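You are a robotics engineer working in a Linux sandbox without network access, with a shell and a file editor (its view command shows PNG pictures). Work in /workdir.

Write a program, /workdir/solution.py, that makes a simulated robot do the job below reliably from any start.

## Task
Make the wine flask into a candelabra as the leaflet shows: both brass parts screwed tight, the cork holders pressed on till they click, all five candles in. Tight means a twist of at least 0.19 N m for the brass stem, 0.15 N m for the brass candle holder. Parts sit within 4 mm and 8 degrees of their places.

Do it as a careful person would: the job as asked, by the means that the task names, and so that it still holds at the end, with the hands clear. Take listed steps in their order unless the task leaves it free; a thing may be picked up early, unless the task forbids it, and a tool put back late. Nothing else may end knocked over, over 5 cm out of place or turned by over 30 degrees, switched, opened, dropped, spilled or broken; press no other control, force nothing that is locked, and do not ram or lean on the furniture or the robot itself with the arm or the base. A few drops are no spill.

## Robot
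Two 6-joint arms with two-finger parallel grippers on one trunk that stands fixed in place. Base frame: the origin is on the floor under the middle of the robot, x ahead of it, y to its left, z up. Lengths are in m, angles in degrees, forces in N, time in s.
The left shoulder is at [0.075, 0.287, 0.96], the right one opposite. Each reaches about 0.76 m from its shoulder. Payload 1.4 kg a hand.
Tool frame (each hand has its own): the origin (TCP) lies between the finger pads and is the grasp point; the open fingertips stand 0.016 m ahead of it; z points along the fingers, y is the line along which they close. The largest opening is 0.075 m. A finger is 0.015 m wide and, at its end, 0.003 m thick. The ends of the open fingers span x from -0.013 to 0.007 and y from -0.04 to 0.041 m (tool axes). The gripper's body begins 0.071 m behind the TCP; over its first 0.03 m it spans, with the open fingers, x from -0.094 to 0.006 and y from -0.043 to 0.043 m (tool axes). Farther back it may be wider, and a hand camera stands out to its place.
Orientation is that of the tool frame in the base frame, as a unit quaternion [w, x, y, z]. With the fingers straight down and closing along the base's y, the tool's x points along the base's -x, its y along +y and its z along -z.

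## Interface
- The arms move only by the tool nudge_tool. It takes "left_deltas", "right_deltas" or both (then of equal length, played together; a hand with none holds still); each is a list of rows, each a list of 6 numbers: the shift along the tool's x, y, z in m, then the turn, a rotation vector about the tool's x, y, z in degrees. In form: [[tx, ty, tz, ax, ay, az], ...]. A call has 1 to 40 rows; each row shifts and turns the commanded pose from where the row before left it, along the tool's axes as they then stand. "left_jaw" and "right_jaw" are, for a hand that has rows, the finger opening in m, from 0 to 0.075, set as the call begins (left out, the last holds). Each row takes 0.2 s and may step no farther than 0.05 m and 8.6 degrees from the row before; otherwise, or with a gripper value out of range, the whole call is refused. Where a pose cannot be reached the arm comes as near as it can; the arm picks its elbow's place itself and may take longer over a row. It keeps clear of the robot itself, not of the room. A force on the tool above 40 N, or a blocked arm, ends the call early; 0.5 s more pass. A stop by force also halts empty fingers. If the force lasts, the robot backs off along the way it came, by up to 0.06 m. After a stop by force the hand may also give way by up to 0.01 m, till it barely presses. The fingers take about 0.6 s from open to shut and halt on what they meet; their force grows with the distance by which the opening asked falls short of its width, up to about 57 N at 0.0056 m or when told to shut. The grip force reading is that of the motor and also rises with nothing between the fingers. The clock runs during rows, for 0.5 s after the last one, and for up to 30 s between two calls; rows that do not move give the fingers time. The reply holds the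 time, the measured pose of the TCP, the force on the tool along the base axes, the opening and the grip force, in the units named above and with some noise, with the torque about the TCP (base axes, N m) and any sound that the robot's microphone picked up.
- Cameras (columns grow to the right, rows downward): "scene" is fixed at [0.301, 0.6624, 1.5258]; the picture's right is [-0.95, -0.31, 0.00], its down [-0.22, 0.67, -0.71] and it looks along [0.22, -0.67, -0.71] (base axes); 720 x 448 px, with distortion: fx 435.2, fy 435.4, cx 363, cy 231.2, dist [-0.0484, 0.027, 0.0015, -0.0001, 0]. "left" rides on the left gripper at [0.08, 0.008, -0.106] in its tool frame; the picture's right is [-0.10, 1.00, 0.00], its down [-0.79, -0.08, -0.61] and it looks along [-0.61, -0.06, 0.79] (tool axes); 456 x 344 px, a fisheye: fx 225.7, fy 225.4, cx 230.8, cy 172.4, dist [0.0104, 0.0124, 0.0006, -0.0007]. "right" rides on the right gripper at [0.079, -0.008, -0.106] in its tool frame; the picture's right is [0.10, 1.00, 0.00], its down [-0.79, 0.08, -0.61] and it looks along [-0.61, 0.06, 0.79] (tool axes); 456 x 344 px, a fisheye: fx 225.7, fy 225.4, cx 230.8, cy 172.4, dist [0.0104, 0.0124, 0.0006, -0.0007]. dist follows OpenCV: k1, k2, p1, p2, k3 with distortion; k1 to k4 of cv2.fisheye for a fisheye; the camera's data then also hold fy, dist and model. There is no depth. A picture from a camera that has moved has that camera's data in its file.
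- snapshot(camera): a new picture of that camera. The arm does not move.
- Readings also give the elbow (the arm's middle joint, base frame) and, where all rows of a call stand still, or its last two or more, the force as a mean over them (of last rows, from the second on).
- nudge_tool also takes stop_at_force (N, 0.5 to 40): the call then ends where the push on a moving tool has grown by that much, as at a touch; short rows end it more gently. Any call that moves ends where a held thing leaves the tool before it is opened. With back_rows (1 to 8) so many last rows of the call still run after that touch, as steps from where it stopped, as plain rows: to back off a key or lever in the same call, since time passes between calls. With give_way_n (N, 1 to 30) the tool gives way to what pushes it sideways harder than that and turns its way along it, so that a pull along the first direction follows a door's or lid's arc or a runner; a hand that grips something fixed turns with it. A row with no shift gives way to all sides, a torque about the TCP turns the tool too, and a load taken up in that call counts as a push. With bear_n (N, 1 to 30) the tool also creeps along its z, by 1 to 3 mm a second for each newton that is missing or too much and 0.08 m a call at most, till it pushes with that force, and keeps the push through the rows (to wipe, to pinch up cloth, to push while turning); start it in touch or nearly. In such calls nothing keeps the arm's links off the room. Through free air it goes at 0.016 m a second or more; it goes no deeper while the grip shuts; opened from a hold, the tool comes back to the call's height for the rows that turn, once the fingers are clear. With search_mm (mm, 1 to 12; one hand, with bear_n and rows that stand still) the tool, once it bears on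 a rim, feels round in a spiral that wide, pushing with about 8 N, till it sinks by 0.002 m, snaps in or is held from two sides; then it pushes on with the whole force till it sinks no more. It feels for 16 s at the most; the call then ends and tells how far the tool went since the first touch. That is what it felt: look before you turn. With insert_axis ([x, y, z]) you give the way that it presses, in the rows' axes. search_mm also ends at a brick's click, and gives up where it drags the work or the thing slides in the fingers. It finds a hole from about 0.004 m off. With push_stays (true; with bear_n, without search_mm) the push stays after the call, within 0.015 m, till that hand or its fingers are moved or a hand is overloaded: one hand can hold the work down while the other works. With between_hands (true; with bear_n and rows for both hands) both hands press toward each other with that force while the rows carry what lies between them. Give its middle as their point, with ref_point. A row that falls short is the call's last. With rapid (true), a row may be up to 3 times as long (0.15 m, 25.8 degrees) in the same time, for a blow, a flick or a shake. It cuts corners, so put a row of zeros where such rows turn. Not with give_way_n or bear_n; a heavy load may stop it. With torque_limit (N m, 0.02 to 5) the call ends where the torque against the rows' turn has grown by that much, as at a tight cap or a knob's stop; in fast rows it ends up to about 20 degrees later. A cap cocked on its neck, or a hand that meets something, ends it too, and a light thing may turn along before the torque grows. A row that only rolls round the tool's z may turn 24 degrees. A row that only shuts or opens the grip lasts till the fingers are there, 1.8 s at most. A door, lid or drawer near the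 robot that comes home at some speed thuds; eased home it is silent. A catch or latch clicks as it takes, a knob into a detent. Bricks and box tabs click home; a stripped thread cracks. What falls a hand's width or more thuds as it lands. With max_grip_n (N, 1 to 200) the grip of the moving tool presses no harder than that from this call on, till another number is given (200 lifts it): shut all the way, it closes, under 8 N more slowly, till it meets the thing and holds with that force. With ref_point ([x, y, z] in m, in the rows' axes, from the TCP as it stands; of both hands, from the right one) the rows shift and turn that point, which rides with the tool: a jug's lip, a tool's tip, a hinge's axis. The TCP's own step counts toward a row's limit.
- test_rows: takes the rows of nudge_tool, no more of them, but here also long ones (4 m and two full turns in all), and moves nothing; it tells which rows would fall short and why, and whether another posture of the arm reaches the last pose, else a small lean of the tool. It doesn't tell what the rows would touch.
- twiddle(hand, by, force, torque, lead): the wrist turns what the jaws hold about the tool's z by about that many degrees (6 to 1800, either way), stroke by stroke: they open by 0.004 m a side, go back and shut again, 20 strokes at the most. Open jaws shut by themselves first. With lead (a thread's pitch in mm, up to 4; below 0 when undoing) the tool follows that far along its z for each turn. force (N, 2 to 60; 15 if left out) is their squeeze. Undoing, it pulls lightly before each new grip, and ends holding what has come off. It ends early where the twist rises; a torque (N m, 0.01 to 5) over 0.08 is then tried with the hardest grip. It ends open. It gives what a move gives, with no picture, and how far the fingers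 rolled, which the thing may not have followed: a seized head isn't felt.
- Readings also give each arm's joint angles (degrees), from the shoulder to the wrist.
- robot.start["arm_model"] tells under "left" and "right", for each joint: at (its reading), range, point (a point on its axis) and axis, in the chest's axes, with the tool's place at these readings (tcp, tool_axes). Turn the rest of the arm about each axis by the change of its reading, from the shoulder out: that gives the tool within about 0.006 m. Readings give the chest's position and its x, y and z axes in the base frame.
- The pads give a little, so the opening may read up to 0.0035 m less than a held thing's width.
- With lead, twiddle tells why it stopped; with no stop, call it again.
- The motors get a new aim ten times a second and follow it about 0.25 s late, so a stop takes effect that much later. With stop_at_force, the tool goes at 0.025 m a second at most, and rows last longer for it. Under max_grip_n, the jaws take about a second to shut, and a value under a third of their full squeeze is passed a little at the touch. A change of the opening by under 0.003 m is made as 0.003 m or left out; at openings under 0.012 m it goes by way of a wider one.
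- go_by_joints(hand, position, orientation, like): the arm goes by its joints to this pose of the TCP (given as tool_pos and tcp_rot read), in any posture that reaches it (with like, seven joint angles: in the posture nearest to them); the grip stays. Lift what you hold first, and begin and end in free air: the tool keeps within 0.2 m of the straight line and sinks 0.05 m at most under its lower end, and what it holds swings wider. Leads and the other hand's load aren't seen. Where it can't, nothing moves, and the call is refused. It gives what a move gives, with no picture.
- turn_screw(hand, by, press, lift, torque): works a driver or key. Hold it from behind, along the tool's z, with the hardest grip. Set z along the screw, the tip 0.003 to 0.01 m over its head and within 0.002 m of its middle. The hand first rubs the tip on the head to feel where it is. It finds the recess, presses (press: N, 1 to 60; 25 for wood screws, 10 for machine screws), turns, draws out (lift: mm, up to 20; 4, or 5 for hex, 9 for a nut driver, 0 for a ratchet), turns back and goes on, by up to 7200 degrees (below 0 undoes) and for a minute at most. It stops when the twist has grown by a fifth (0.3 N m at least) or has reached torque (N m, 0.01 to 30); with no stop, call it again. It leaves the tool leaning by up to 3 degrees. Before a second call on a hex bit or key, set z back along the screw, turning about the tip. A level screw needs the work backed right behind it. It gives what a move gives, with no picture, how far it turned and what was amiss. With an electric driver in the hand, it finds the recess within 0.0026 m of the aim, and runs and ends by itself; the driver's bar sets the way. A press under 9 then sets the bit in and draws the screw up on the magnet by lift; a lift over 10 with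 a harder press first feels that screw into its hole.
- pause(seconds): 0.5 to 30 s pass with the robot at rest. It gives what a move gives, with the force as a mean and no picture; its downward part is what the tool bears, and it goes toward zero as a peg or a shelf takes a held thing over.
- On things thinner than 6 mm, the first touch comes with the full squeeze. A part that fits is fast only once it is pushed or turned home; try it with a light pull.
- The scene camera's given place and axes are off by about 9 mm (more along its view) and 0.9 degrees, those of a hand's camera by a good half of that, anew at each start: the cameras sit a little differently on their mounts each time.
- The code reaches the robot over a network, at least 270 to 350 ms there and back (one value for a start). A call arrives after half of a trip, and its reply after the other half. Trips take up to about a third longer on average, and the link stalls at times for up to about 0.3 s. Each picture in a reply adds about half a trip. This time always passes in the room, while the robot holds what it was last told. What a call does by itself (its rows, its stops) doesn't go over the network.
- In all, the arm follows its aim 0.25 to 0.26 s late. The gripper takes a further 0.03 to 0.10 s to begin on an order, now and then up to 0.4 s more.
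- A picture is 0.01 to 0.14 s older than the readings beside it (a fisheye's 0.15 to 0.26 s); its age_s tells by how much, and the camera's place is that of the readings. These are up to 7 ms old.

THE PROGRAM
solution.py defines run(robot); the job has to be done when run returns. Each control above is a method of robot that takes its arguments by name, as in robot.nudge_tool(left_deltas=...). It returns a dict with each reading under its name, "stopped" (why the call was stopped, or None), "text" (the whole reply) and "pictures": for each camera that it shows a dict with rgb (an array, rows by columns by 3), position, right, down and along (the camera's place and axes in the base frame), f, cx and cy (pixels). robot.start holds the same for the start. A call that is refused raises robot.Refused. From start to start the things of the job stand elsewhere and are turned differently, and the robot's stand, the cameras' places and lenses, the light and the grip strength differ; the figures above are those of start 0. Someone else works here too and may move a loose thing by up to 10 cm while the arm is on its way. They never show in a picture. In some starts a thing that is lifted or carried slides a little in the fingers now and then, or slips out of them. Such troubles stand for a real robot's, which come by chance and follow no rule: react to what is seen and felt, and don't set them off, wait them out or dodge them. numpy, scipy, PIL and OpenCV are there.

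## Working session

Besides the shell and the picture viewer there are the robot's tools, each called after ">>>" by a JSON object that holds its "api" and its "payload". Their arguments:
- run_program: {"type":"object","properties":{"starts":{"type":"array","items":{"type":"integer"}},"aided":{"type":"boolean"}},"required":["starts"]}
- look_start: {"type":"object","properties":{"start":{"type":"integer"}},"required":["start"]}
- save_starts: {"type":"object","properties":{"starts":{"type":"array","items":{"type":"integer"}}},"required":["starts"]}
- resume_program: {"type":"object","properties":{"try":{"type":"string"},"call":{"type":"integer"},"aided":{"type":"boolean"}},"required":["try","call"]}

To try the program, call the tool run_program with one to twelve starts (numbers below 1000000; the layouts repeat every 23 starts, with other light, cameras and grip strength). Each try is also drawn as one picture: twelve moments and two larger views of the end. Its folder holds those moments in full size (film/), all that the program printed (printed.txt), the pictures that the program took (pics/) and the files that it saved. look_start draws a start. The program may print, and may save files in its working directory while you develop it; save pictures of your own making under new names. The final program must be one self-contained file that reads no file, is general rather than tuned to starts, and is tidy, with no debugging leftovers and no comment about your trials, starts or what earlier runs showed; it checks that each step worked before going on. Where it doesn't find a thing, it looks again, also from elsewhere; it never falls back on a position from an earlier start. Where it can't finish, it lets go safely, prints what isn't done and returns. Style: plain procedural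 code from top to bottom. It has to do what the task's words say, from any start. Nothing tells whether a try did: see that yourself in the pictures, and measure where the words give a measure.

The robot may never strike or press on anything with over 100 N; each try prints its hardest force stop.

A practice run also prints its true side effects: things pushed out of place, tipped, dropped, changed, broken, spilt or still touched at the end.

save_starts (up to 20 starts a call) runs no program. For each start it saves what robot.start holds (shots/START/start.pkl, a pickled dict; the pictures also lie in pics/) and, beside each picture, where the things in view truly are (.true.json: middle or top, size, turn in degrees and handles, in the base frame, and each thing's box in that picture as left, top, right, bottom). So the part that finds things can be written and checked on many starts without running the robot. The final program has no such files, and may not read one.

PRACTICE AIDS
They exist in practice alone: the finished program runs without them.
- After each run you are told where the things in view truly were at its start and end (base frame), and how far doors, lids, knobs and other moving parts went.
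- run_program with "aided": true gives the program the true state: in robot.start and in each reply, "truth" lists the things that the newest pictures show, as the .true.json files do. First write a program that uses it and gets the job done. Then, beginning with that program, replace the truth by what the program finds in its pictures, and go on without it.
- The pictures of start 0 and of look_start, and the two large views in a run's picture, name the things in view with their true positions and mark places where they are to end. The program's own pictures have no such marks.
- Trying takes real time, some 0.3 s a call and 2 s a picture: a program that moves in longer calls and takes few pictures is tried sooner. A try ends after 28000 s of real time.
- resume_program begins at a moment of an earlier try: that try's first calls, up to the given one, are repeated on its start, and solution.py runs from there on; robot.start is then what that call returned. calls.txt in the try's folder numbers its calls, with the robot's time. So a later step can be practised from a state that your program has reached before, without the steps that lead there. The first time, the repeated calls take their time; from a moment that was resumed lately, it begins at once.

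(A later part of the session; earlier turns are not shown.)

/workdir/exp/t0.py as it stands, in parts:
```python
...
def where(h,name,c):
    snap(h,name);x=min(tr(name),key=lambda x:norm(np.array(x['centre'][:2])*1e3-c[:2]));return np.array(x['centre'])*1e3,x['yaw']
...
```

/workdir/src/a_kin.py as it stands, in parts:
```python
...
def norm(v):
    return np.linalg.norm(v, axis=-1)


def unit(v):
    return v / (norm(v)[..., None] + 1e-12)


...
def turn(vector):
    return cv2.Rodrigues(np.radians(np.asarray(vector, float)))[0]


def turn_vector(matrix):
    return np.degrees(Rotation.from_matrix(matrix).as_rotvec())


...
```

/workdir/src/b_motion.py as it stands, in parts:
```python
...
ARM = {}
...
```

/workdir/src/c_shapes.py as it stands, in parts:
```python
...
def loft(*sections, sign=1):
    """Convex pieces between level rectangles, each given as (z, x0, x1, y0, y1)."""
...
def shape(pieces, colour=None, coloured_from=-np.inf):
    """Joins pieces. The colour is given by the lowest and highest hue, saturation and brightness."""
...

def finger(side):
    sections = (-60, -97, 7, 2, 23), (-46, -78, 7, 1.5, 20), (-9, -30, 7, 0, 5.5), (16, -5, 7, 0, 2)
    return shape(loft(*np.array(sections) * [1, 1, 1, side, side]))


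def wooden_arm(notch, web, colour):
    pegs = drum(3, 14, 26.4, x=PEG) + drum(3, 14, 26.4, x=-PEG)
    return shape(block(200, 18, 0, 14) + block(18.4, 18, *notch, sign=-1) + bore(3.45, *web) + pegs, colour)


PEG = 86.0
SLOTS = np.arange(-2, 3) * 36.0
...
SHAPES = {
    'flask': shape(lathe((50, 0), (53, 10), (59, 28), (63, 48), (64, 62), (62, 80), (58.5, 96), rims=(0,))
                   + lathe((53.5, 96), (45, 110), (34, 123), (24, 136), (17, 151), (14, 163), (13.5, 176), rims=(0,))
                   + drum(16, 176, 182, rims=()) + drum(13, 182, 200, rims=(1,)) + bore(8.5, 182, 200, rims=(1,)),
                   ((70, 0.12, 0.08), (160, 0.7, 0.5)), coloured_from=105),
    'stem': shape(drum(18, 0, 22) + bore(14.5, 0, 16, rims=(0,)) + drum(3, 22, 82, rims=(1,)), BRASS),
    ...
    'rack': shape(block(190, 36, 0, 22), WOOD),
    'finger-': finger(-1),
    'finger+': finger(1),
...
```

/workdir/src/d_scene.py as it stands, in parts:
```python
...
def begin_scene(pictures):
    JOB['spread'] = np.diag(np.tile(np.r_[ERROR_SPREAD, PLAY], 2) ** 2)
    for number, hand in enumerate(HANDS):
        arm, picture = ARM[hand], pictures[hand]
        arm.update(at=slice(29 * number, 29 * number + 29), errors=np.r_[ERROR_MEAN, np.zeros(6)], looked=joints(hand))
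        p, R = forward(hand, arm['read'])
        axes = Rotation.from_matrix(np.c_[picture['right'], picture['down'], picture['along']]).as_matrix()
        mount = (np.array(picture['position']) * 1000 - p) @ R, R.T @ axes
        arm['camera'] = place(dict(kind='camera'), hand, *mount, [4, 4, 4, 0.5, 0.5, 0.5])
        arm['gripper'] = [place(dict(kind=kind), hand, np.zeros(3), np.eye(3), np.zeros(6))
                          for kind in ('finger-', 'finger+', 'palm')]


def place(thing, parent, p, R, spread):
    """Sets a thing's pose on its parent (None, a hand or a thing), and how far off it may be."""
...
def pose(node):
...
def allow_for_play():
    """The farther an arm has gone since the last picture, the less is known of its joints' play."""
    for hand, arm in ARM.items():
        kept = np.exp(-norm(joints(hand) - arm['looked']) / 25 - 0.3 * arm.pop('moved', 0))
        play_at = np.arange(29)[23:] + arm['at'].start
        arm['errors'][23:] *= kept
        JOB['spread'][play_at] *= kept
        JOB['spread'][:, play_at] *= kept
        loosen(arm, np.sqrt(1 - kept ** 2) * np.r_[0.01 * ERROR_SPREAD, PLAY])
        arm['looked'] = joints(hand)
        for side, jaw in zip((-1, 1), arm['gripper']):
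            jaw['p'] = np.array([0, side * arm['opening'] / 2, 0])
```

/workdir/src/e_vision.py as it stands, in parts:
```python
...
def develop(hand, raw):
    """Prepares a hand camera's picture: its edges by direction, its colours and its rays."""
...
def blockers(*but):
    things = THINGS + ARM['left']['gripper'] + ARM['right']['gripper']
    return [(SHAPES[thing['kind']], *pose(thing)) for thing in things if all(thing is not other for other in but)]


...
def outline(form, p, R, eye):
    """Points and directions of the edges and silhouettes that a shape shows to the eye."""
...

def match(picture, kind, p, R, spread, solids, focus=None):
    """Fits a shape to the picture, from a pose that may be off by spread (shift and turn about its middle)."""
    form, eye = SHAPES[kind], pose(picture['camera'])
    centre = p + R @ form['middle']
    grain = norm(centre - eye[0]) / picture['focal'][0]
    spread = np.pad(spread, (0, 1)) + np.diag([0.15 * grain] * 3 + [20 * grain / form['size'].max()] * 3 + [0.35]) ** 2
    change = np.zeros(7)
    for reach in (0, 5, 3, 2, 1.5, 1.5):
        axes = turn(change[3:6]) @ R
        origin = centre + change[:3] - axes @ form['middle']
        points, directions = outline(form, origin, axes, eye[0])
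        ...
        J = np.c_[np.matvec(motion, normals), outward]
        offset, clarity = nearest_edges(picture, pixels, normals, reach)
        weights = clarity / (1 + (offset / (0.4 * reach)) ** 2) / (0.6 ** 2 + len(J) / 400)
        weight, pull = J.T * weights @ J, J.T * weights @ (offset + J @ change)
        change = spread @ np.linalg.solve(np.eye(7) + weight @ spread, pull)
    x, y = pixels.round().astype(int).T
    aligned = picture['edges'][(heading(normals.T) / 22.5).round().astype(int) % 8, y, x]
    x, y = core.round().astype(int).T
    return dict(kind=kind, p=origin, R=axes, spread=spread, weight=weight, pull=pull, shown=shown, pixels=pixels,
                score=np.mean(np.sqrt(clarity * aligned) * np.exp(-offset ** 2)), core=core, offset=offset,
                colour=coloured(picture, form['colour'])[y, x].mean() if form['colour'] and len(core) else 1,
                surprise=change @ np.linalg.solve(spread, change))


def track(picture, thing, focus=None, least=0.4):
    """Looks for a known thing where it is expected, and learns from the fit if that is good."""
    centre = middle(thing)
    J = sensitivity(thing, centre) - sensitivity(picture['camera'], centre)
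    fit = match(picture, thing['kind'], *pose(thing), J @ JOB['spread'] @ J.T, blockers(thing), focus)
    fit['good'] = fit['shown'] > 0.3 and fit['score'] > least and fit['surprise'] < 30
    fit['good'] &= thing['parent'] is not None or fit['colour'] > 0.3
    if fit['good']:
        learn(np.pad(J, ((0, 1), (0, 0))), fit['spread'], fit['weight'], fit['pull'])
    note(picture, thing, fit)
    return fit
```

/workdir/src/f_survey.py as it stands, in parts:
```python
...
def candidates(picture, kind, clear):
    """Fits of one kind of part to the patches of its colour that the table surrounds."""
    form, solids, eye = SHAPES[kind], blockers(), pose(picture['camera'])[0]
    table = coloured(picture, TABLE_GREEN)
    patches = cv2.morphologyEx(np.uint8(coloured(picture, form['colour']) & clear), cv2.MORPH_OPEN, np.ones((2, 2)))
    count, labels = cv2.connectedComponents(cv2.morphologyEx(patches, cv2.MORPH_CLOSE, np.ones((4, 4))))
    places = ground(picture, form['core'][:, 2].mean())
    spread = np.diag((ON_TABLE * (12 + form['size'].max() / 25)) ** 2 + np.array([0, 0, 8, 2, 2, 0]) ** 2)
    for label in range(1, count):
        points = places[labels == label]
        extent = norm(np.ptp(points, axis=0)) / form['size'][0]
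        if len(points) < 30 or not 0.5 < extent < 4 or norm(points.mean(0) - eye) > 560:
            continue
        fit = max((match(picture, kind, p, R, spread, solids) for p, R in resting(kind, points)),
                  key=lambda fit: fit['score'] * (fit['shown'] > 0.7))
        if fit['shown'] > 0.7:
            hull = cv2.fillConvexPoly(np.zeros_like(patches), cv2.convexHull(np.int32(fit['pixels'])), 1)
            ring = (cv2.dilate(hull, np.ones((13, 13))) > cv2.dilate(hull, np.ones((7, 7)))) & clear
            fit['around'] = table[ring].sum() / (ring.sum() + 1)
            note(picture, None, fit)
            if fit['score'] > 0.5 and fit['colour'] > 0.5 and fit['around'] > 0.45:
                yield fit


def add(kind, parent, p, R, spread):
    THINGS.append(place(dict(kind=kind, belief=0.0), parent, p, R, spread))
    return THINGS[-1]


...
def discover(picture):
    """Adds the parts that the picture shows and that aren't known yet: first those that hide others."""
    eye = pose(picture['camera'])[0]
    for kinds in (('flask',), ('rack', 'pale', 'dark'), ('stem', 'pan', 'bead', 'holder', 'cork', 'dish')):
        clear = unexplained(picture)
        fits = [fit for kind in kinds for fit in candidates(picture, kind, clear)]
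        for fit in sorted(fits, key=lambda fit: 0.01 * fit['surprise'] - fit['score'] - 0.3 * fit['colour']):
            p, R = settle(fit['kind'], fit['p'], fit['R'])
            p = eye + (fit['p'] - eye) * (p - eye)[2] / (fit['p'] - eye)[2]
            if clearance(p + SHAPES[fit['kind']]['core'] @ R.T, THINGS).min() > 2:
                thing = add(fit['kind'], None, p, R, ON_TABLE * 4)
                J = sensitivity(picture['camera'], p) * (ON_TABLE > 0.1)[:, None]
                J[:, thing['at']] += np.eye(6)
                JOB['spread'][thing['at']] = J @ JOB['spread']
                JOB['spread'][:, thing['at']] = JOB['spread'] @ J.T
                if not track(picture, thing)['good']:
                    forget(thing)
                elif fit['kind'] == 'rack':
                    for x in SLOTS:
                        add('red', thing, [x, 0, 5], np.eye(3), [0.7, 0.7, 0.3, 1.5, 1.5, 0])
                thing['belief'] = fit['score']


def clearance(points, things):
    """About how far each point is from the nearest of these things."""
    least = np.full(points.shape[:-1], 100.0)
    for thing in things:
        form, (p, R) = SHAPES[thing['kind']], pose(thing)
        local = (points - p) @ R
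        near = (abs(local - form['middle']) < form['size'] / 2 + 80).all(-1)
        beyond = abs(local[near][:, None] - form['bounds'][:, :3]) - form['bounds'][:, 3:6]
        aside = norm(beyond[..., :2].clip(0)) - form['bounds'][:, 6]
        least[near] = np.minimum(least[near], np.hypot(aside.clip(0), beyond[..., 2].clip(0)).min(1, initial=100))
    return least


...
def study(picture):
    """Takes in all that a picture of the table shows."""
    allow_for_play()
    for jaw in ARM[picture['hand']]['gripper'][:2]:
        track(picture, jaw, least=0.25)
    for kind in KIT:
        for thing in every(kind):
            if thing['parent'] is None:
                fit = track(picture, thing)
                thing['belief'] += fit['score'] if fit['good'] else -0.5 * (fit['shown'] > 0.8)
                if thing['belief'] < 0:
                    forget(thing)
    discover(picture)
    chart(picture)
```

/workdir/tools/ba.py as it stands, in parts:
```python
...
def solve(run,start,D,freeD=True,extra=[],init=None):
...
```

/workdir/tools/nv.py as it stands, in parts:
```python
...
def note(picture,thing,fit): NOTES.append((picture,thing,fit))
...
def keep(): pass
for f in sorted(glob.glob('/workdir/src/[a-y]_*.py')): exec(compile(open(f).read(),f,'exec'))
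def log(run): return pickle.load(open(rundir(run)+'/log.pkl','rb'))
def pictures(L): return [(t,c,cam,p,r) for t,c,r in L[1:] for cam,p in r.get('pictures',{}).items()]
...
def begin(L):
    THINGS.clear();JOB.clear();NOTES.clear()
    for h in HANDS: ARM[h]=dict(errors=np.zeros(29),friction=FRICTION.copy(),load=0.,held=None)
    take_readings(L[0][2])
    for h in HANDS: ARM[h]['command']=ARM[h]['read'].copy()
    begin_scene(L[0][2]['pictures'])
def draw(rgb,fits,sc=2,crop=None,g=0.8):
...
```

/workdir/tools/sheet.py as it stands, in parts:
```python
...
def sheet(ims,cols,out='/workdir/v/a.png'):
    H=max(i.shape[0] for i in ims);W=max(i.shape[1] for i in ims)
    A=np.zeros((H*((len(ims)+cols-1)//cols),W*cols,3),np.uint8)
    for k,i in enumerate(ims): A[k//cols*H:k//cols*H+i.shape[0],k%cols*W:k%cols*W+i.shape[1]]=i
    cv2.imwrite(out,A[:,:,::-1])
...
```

View /workdir/v/a.png

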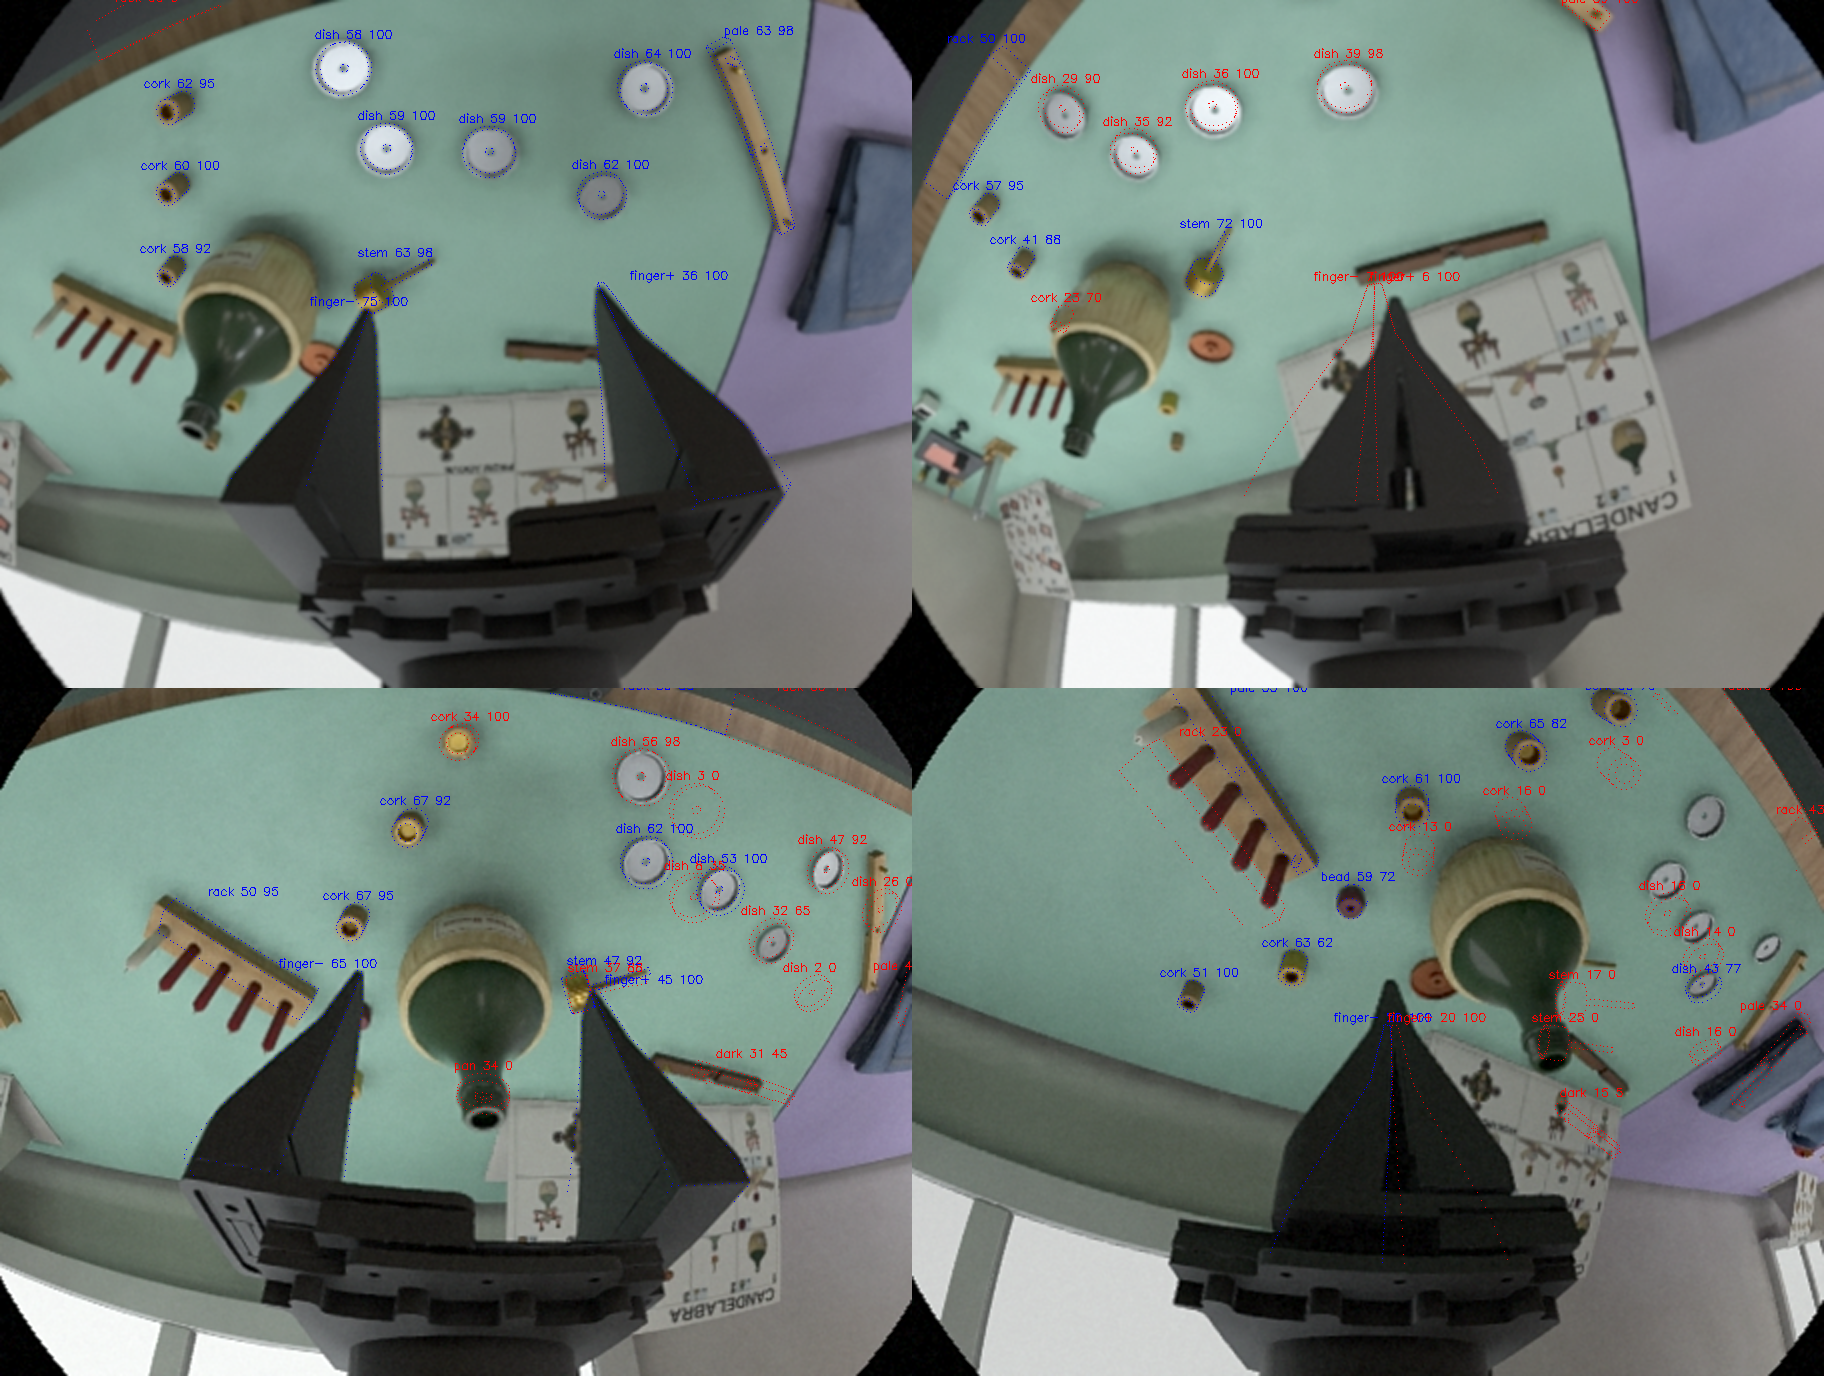

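```bash
cd /workdir && python3 - <<'EOF'
import re
def sub(f,*pairs):
    s=open('/workdir/src/'+f).read()
    for a,b in pairs:
        assert a in s,(f,a)
        s=s.replace(a,b)
    open('/workdir/src/'+f,'w').write(s)
s=open('/workdir/src/c_shapes.py').read()
a=s.index('def finger(');b=s.index('def wooden_arm')
s=s[:a]+'''def fingers(opening):
    sections = np.array(FINGER) + [0, 0, 0, opening / 2, opening / 2]
    return shape(loft(*sections) + loft(*sections * [1, 1, 1, -1, -1]), ((-90, 0, 0), (270, 1, 0.55)))


'''+s[b:]
a=s.index("    'finger-'");b=s.index('}',a)
s=s[:a]+s[b:]
s=s.replace("PEG = 86.0","""FINGER = (-60, -97, 7, 2, 23), (-46, -78, 7, 1.5, 20), (-9, -30, 7, 0, 5.5), (16, -5, 7, 0, 2)
PALM = shape(loft((-200, -75, -14, -30, 30), (-100, -75, -14, -30, 30), (-90, -105, 8, -55, 55), (-58, -105, 8, -55, 55)))
PEG = 86.0""")
open('/workdir/src/c_shapes.py','w').write(s)
sub('d_scene.py',("""        arm['gripper'] = [place(dict(kind=kind), hand, np.zeros(3), np.eye(3), np.zeros(6))
                          for kind in ('finger-', 'finger+', 'palm')]
""","""        for kind, form in (('fingers', fingers(arm['opening'])), ('palm', PALM)):
            arm[kind] = place(dict(kind=kind, form=form), hand, np.zeros(3), np.eye(3), np.zeros(6))
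"""),("SHAPES[thing['kind']]","thing['form']"),("""        for side, jaw in zip((-1, 1), arm['gripper']):
            jaw['p'] = np.array([0, side * arm['opening'] / 2, 0])
""","""        arm['fingers']['form'] = fingers(arm['opening'])
"""))
sub('e_vision.py',("THINGS + ARM['left']['gripper'] + ARM['right']['gripper']","THINGS + [arm[part] for arm in ARM.values() for part in ('fingers', 'palm')]"),
 ("SHAPES[thing['kind']]","thing['form']"),("def match(picture, kind,","def match(picture, form,"),("form, eye = SHAPES[kind], pose(picture['camera'])","eye = pose(picture['camera'])"),
 ("dict(kind=kind, p=origin","dict(points=points, normals=normals, J=J, weights=weights, change=change, p=origin"),("match(picture, thing['kind'],","match(picture, thing['form'],"),("    fit['good'] = fit","    fit['kind'] = thing['kind']\n    fit['good'] = fit"))
sub('f_survey.py',("SHAPES[thing['kind']]","thing['form']"),("match(picture, kind,","match(picture, form,"),("dict(kind=kind, belief","dict(kind=kind, form=SHAPES[kind], belief"),
 ("            note(picture, None","            fit['kind'] = kind\n            note(picture, None"),
 ("""    for jaw in ARM[picture['hand']]['gripper'][:2]:
        track(picture, jaw, least=0.25)
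""","""    track(picture, ARM[picture['hand']]['fingers'], least=0.3)
"""))
EOF
cat >> tools/nv.py <<'EOF'
from scipy.spatial import cKDTree
def shape_jac(fit,eye,forms,d):
    """d(normal offset)/d(theta) from pairs of perturbed forms"""
    cols=[];X=fit['points'];Jt=fit['J'][:,:3]
    P0,D0=outline(forms[0],fit['p'],fit['R'],eye);D=unit(D0[cKDTree(P0).query(X)[1]])
    for pair in forms[1:]:
        v=[]
        for f in pair:
            P,Dn=outline(f,fit['p'],fit['R'],eye);Dn=unit(Dn);dd,i=cKDTree(np.c_[P,6*Dn]).query(np.c_[X,6*D]);e=P[i]-X;t=unit(Dn[i]+D);e-=t*(e*t).sum(1)[:,None]
            v.append(np.where(norm(e)<3*d,(e*Jt).sum(1),0))
        cols.append((v[0]-v[1])/(2*d))
    return np.array(cols).T
def variants(f,th,d): return [f(th)]+[(f(th+d*e),f(th-d*e)) for e in np.eye(len(th))]
EOF
cat > tools/fitfinger.py <<'EOF'
from nv import *
import nv
def sect(t): return ((-60,t[0],t[1],t[2],t[3]),(t[4],t[5],t[6],t[7],t[8]),(t[9],t[10],t[11],t[12],t[13]),(16,t[14],7,0,t[15]))
th0=np.array([-97,7,2,23,-47,-78,7,1.5,20.5,-9,-30,7,0,5.5,-5,2.]);sg=np.array([10,3,1,3,4,10,3,1,3,4,8,2,.3,2,3,1.]);th=th0.copy()
def form(t,o): nv.FINGER=sect(t);return fingers(o)
D=[]
for s in range(12):
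    L=log('28_%d'%s);begin(L);P=pictures(L)
    for h,ks in (('left',(0,1,2,4)),('right',(7,8,9,10))):
        pics=[]
        for k in ks:
            pic=develop(h,P[k][3]);pic['camera']=dict(parent=None,p=ARM[h]['camera']['p'],R=ARM[h]['camera']['R']);pic['o']=round(float(P[k][1]['arm'][h]['opening']));pic['rgb']=P[k][3]['rgb'];del pic['rays'];pic['edges']=pic['edges'].astype(np.float16);pics.append(pic)
        D.append(dict(pics=pics,x=np.zeros(6),h=h))
S0=np.diag([4,4,4,.5,.5,.5])**2
for it in range(7):
    F={o:variants(lambda t:form(t,o),th,.4) for o in {p['o'] for d in D for p in d['pics']}}
    H=np.diag(sg**-2.);g=(th0-th)/sg**2;sc=[];back=[]
    for d in D:
        A=np.zeros((22,22));b=np.zeros(22);A[:6,:6]=np.linalg.inv(S0);b[:6]=-A[:6,:6]@d['x']
        for pic in d['pics']:
            f=F[pic['o']][0];R=turn(d['x'][3:]);p=d['x'][:3]+f['middle']-R@f['middle']
            fit=match(pic,f,p,R,S0*(1 if it<3 else .05),[(PALM,p,R)]);pic['fit']=dict(fit,kind='');sc.append(fit['score'])
            J=np.c_[fit['J'][:,:6],shape_jac(fit,pic['camera']['p'],F[pic['o']],.4)]
            cur=np.r_[fit['p']+fit['R']@f['middle']-p-R@f['middle'],turn_vector(fit['R']@R.T)]
            A+=J.T*fit['weights']@J;b+=J.T*fit['weights']@(fit['offset']+J[:,:6]@cur)
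        Ai=np.linalg.inv(A[:6,:6]);H+=A[6:,6:]-A[6:,:6]@Ai@A[:6,6:];g+=b[6:]-A[6:,:6]@Ai@b[:6];back.append((Ai,A,b))
    dt=np.linalg.solve(H+np.diag(sg**-2.)*10,g);th+=dt
    for d,(Ai,A,b) in zip(D,back): d['x']+=Ai@(b[:6]-A[:6,6:]@dt)
    print(it,np.mean(sc).round(3),np.min(sc).round(2))
print(np.array(sect(th)).round(1).tolist());X=np.array([d['x'] for d in D]);print(X[::2].mean(0),X[1::2].mean(0),X.std(0),abs(X).max(0))
sheet([draw(p['rgb'],[p['fit']],2,(80,110,420,290),.6) for d in D[:2] for p in d['pics'][:2]],2)
EOF
./py tools/fitfinger.py
```

```text
0 0.505 0.26
1 0.54 0.26
2 0.573 0.27
3 0.594 0.29
4 0.615 0.31
5 0.629 0.3
6 0.638 0.28
[[-60.0, -97.2, 8.5, 1.9, 22.9], [-52.2, -60.7, 8.9, 2.0, 22.5], [-11.5, -26.5, 8.0, 0.1, 6.2], [16.0, -7.0, 7.0, 0.0, 1.7]]
[-1.32 -0.02 -1.91  0.22  0.14 -0.03] [ 1.47 -1.15 -2.45 -0.08  0.    0.25] [3.79 3.81 4.18 0.36 0.31 0.33] [6.9  7.77 9.5  1.08 0.68 0.74]
```

View /workdir/v/a.png

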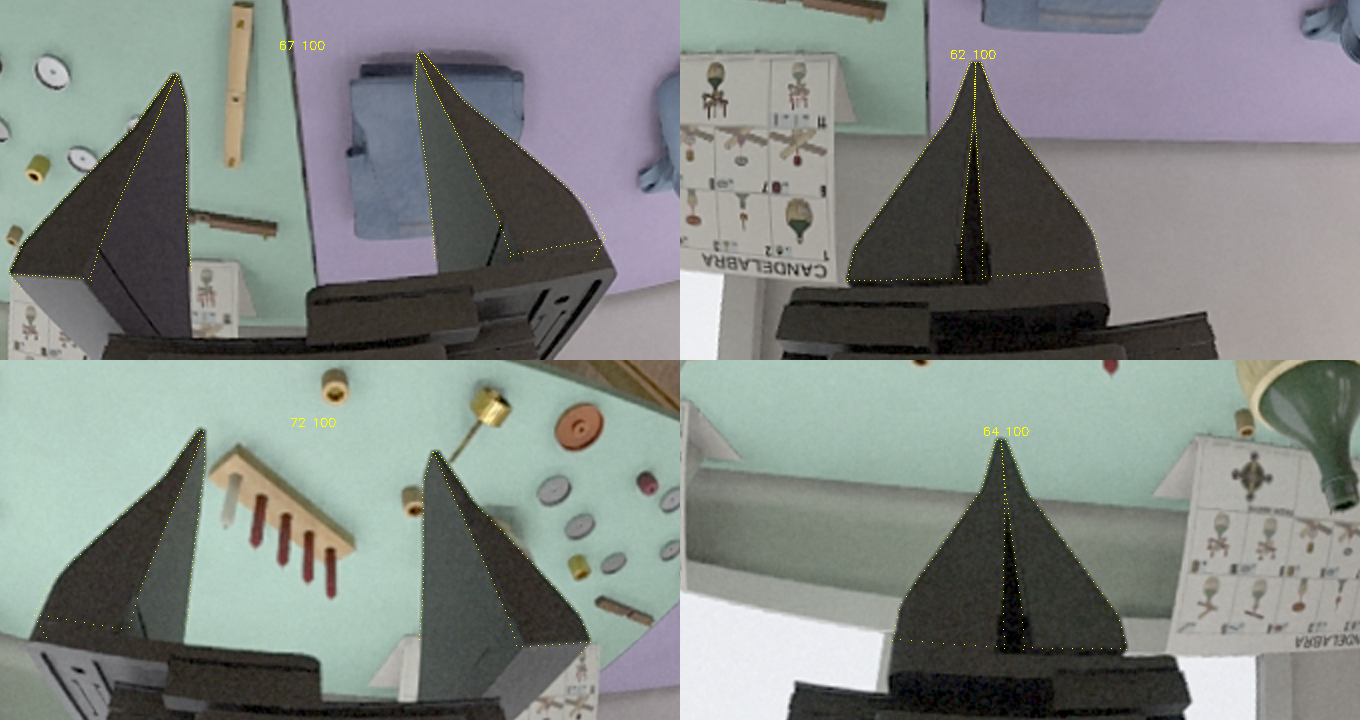

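```bash
cd /workdir && ls . src exp tools runs | head -150 && wc -l src/* exp/t0.py tools/*.py && cat b.sh py
```

```text
.:
b.sh
exp
old
pics
py
runs
shots
solution.py
src
start0
tools
v

exp:
base.py
e1.py
e2.py
e3.py
e4.py
kin.py
t0.py
t1.py
t2.py
t3.py
t4.py
t5.py
t6.py
t7.py

runs:
003_start0
004_start0
005_start0
006_start0
007_start0
007_start23
007_start46
008_start0
009_start0
010_start0
011_start0
012_start0
013_start0
014_start0
015_start0
016_start0
017_start0
018_start0
019_start0
020_start0
021_start0
022_start0
023_start0
024_start0
025_start0
026_start0
027_start0
028_start0
028_start1
028_start10
028_start11
028_start2
028_start3
028_start4
028_start5
028_start6
028_start7
028_start8
028_start9

src:
a_kin.py
b_motion.py
c_shapes.py
d_scene.py
e_vision.py
f_survey.py
z_dev.py

tools:
an1.py
an2.py
an3.py
an4.py
an5.py
ba.py
calls.py
dv.py
fine.py
fitfinger.py
geo.py
kk.py
nv.py
ortho.py
s1.py
sheet.py
side.py
tab.py
vis0.py
  120 src/a_kin.py
  179 src/b_motion.py
  104 src/c_shapes.py
  108 src/d_scene.py
  172 src/e_vision.py
  130 src/f_survey.py
   65 src/z_dev.py
  128 exp/t0.py
    6 tools/an1.py
   26 tools/an2.py
   41 tools/an3.py
   21 tools/an4.py
   10 tools/an5.py
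  114 tools/ba.py
   12 tools/calls.py
   18 tools/dv.py
    8 tools/fine.py
   31 tools/fitfinger.py
   19 tools/geo.py
   93 tools/kk.py
   57 tools/nv.py
   19 tools/ortho.py
    8 tools/s1.py
   25 tools/sheet.py
   12 tools/side.py
   13 tools/tab.py
   23 tools/vis0.py
 1562 total
#!/bin/bash
# experiment build
cd /workdir; cat src/a_kin.py src/b_motion.py exp/t0.py "$@" src/z_dev.py > solution.py; python3 -c "import solution"
#!/bin/bash
rm -f /workdir/v/a.png; PYTHONPATH=$PYTHONPATH:/workdir/tools:/workdir OPENBLAS_NUM_THREADS=1 python3 "$@"
```

```bash
cd /workdir && cat src/a_kin.py src/b_motion.py
```

```text
"""Makes the wine flask into a candelabra. Lengths are in mm, angles in degrees, in the base frame."""
import cv2
import numpy as np
from scipy.spatial import ConvexHull
from scipy.spatial.transform import Rotation

# ---------------------------------------------------------------- geometry and kinematics

HANDS = ('left', 'right')
SIDE = {'left': -1.0, 'right': 1.0}
OTHER = {'left': 'right', 'right': 'left'}
SHOULDER = {hand: np.array([60.0, -300 * SIDE[hand], 960.0]) for hand in HANDS}
LIMITS = np.array([[-148, 173], [-88, 118], [2, 175], [-88, 88], [2, 178], [-118, 118.0]])
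WRIST_TO_TCP = np.array([44.0, 0.0, 166.3])
UP = np.array([0.0, 0.0, 1.0])
TABLE = 740.0


def norm(v):
    return np.linalg.norm(v, axis=-1)


def unit(v):
    return v / (norm(v)[..., None] + 1e-12)


def wrap(angle, period=360):
    return (angle + period / 2) % period - period / 2


def heading(v):
    return np.degrees(np.arctan2(v[1], v[0]))


def level(angle):
    """The level unit vector with this heading."""
    return spin(2, angle)[..., 0]


def turn(vector):
    return cv2.Rodrigues(np.radians(np.asarray(vector, float)))[0]


def turn_vector(matrix):
    return np.degrees(Rotation.from_matrix(matrix).as_rotvec())


def turn_onto(a, b):
    """The shortest turn that takes direction a to direction b."""
    axis = np.cross(a, b)
    return turn(unit(axis) * np.degrees(np.arctan2(norm(axis), a @ b)))


def spin(axis, angle):
    """Turns about a coordinate axis, for one angle or an array of them."""
    a = np.radians(angle)
    i, j = (axis + 1) % 3, (axis + 2) % 3
    R = np.zeros(np.shape(a) + (3, 3))
    R[..., axis, axis] = 1
    R[..., i, i] = R[..., j, j] = np.cos(a)
    R[..., j, i] = np.sin(a)
    R[..., i, j] = -R[..., j, i]
    return R


def attitude(yaw, pitch, roll=0):
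    """Tool axes: at pitch 0 the fingers point down, at 90 they point level toward yaw."""
    return spin(2, yaw) @ spin(1, 180 - pitch) @ spin(2, roll)


def chain(hand, q):
    """Shoulder, elbow, forearm end, wrist and TCP, and the tool's axes, at joint angles q."""
    s = SIDE[hand]
    R = spin(2, s * q[..., 0])
    points = [SHOULDER[hand] + R @ [20.0, 0, 0]]
    for angle, link in ((q[..., 1], [0, 0, 264.0]), (q[..., 2] - 90, [245.0, 0, 60]), (q[..., 3], [74.0, 0, 0])):
        R = R @ spin(1, angle)
        points.append(points[-1] + R @ link)
    R = R @ spin(2, s * (90 - q[..., 4])) @ spin(0, s * q[..., 5]) @ spin(1, 90)
    return points + [points[-1] + R @ WRIST_TO_TCP], R


def forward(hand, q):
    points, R = chain(hand, q)
    return points[-1], R


def inverse(hand, p, R):
    """Joint angles for a tool pose, and how far they are from a limit (below 0: out of reach)."""
    s = SIDE[hand]
    wrist = p - R @ WRIST_TO_TCP - SHOULDER[hand]
    swing = heading(wrist)
    A = spin(2, -swing) @ R
    aside = np.degrees(np.arcsin(np.clip(A[1, 2], -1, 1)))
    dip = np.degrees(np.arctan2(-A[2, 2], A[0, 2]))
    roll = heading((spin(2, -aside) @ spin(1, -dip) @ A)[1:, 1])
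    u, v = np.array([norm(wrist[:2]) - 20, wrist[2]]) - 74 * level(-dip)[:2]
    upper, lower = 264.0, np.hypot(245, 60)
    c = (u * u + v * v - upper ** 2 - lower ** 2) / (2 * upper * lower)
    bend = np.degrees(np.arccos(np.clip(c, -1, 1)))
    shoulder = heading([v, u]) - heading(lower * level(bend) + [upper, 0, 0])
    elbow = bend + heading([245, 60])
    q = np.array([s * swing, shoulder, elbow, dip - shoulder - elbow + 90, 90 - s * aside, s * roll])
    return q, min((q - LIMITS[:, 0]).min(), (LIMITS[:, 1] - q).min(), bend - 15 - 100 * max(c - 1, 0))


def jacobian(hand, q, point=(0, 0, 0)):
    """How a point of the tool shifts, and how the tool turns, for each degree of each joint."""
    p, R = forward(hand, q + np.r_[np.zeros((1, 6)), 0.01 * np.eye(6)])
    p = p + R @ np.asarray(point, float)
    return np.c_[p[1:] - p[0], turn_vector(R[1:] @ R[0].T)].T / 0.01


def gravity(hand, q):
    """About the torque (N m) that the arm's weight puts on each joint."""
    (shoulder, elbow, fore, wrist, _), R = chain(hand, q + np.r_[np.zeros((1, 6)), 0.01 * np.eye(6)])
    mass_height = (0.6 * shoulder + 1.02 * elbow + 0.52 * fore + 1.27 * wrist + R @ [8.0, 0, 59])[:, 2]
    return -9.8e-3 * (mass_height[1:] - mass_height[0]) / np.radians(0.01)


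# ---------------------------------------------------------------- the arms

FRICTION = np.array([0.42, 1.45, 1.0, 1.0, 0.7, 0.9])      # how far a moving joint trails its command
BACKLASH = np.array([0.19, 0.05, 0.05, 0.07, 0.15, 0.1])   # how far its reading is ahead of it then
STIFFNESS = np.radians([80, 80, 80, 10, 10, 10])           # N m for each degree of lag
MIDDLE = np.array([0, 20, 90, 40, 90, 0])
OPEN = 75.0
ARM = {}
JOB = {}


def begin_arms(robot):
    JOB['robot'] = robot
    for hand in HANDS:
        ARM[hand] = dict(errors=np.zeros(29), friction=FRICTION.copy(), load=0.0, held=None)
    take_readings(robot.start)
    for hand in HANDS:
        anchor(hand)


def anchor(hand):
    """Commands the pose that the arm has, so that the program knows where the next rows begin."""
    arm = ARM[hand]
    arm['command'] = np.clip(arm['read'], LIMITS[:, 0] + 1, LIMITS[:, 1] - 1)
    p, R = forward(hand, arm['command'])
    try:
        take_readings(JOB['robot'].go_by_joints(
            hand=hand, position=(p / 1000).tolist(), like=np.insert(arm['command'], 2, 0).tolist(),
            orientation=Rotation.from_matrix(R).as_quat(scalar_first=True).tolist()))
    except JOB['robot'].Refused as refusal:
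        say('REFUSED', refusal)
        arm['command'] = arm['read'].copy()


def take_readings(reply):
    """Joins the rounded joint angles and tool pose of a reply into finer joint angles."""
    for hand, arm in ARM.items():
        q = np.delete(np.array(reply[hand + '_joint angles'], float), 2)
        p, R = forward(hand, q)
        turned = turn_vector(Rotation.from_quat(reply[hand + '_tcp_rot'], scalar_first=True).as_matrix() @ R.T)
        J = jacobian(hand, q)
        miss = np.r_[np.array(reply[hand + '_tool_pos']) * 1000 - p, turned]
        arm['read'] = q + J.T @ np.linalg.solve(J @ J.T + 1.5 * np.eye(6), miss)
        arm['opening'] = reply[hand + '_opening'] * 1000
        arm['grip'] = reply[hand + '_gripper_force']


def lag(hand):
    return ARM[hand]['command'] - ARM[hand]['read']


def slack(trailing):
    return BACKLASH * np.tanh(1.6 * trailing / FRICTION)


def joints(hand):
    """The joint readings without the gears' backlash."""
    return ARM[hand]['read'] - slack(lag(hand))


def joint_errors(hand, q, errors):
    """Offset, sag under weight, scale error and play of each joint."""
    offset, sag, scale = errors[..., :6], errors[..., 6:12], errors[..., 12:18]
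    return offset + sag * gravity(hand, q) + scale * (q - MIDDLE) / 100 + errors[..., 23:]


def true_pose(hand, q, errors):
    """Where the tool is, given the errors of the joints and the shift and lean of the arm's base."""
    p, R = forward(hand, q + joint_errors(hand, q, errors))
    lean = spin(0, errors[..., 21]) @ spin(1, errors[..., 22])
    return SHOULDER[hand] + errors[..., 18:21] + np.matvec(lean, p - SHOULDER[hand]), lean @ R


def tool(hand):
    return true_pose(hand, joints(hand), ARM[hand]['errors'])


def aim(hand, p, R):
    """The joint readings that put the tool truly at this pose, and their margin."""
    errors = ARM[hand]['errors']
    lean = spin(0, errors[21]) @ spin(1, errors[22])
    q, margin = inverse(hand, SHOULDER[hand] + (p - SHOULDER[hand] - errors[18:21]) @ lean, lean.T @ R)
    q = q - joint_errors(hand, q - errors[:6], errors)
    return q, min(margin, (q - LIMITS[:, 0]).min(), (LIMITS[:, 1] - q).min())


def bearing(hand, q):
    """The lag that bears the hand's load."""
    return ARM[hand]['load'] * np.degrees(jacobian(hand, q)[2]) / 1000 / STIFFNESS


def play(hand, commands, still=1, jaw=None, pace=1.0, **options):
    """Sends joint commands as rows of nudge_tool, and returns the text of the replies."""
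    arm = ARM[hand]
    path = [arm['command']]
    for q in commands:
        q = np.clip(q, LIMITS[:, 0] + 0.2, LIMITS[:, 1] - 0.2)
        p, R = forward(hand, np.linspace(path[-1], q, 9))
        rows = 8 * max(norm(np.diff(p, axis=0)).max() / 45, norm(turn_vector(R[:-1].mT @ R[1:])).max() / 8)
        path += list(np.linspace(path[-1], q, int(rows / pace) + 2)[1:])
    path += [path[-1]] * still
    p, R = forward(hand, np.array(path))
    rows = np.c_[np.einsum('nij,ni->nj', R[:-1], np.diff(p, axis=0)) / 1000, turn_vector(R[:-1].mT @ R[1:])]
    if jaw is not None:
        options[hand + '_jaw'] = float(np.clip(jaw, 0, OPEN)) / 1000
    text = ''
    for first in range(0, len(rows), 40):
        reply = JOB['robot'].nudge_tool(**{hand + '_deltas': rows[first:first + 40].round(9).tolist()}, **options)
        take_readings(reply)
        text += reply['text']
        arm['moved'] = True
        arm['command'] = path[min(first + 40, len(rows))]
        if reply['stopped'] or 'short' in reply['text']:
            arm['command'] = arm['read'].copy()
            raise RuntimeError('the %s arm was stopped: %s' % (hand, reply['stopped'] or reply['text']))
    return text


def grip(hand, opening, force=200, still=2):
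    return play(hand, [], still=still, jaw=opening, max_grip_n=force)


def follow(hand, path, **options):
    """Leads the joints slowly along a path, each command ahead of it by the joint's friction."""
    arm = ARM[hand]
    last = joints(hand)
    trailing = lag(hand) - bearing(hand, last)
    run = np.zeros(6)
    commands = []
    for q in path:
        moving = abs(q - last) > 0.04
        way = np.sign(q - last) * moving
        trailing = np.where(moving, way * arm['friction'], trailing)
        run = np.where(way * run < 0, 0, run) + (q - last) * moving
        for place in ([q] if commands else [last, q]):
            commands.append(place + trailing + slack(trailing) + bearing(hand, place))
        last = np.where(moving, q, last)
    text = play(hand, commands, **options)
    seen = np.clip((lag(hand) - bearing(hand, last)) * np.sign(run), 0.4 * FRICTION, 1.7 * FRICTION)
    arm['friction'] += 0.7 * (seen - arm['friction']) * (abs(run) > 0.5)
    return text


def glide(hand, p, R, step=8.0, **options):
    """Moves the tool along a straight line, slower toward its end."""
    p0, R0 = tool(hand)
    swing = turn_vector(R @ R0.T)
    count = int(1.4 * max(norm(p - p0), 4 * norm(swing)) / step) + 2
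    shares = 1 - np.linspace(1, 0, count + 1)[1:] ** 1.5
    return follow(hand, [aim(hand, p0 + s * (p - p0), turn(s * swing) @ R0)[0] for s in shares], **options)


def creep(hand, step):
    """Turns some joints by a small step; the others are eased into their friction, where they stay."""
    arm = ARM[hand]
    now = joints(hand)
    trailing = lag(hand) - bearing(hand, now)
    way = np.sign(step)
    lead = np.where(way, way * np.clip(way * trailing, 0.8 * arm['friction'], 2.5 * FRICTION), 0.3 * trailing)
    first = np.where((way != 0) | (abs(trailing) > 0.7 * FRICTION), now + bearing(hand, now) + lead + slack(lead),
                     arm['command'])
    play(hand, [first + share * step for share in (0, 0.5, 1)])


def trim(hand, point, target, tolerance=0.3, rise=1.0):
    """Brings a point of the tool to the target with the smooth wrist joints; the shoulder sets the height."""
    for _ in range(6):
        p, R = tool(hand)
        miss = target - p - R @ point
        if norm(miss[:2]) < tolerance and abs(miss[2]) < rise:
            return True
        step = np.zeros(6)
        J = jacobian(hand, joints(hand), point)
        used, rows = ([3, 4], 2) if abs(miss[2]) < rise else ([1, 3, 4], 3)
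        step[used] = np.clip(np.linalg.solve(J[:rows, used], miss[:rows]), -3, 3)
        creep(hand, step * (abs(step) * norm(J[:3].T) > 0.6 * tolerance))
    return False
```

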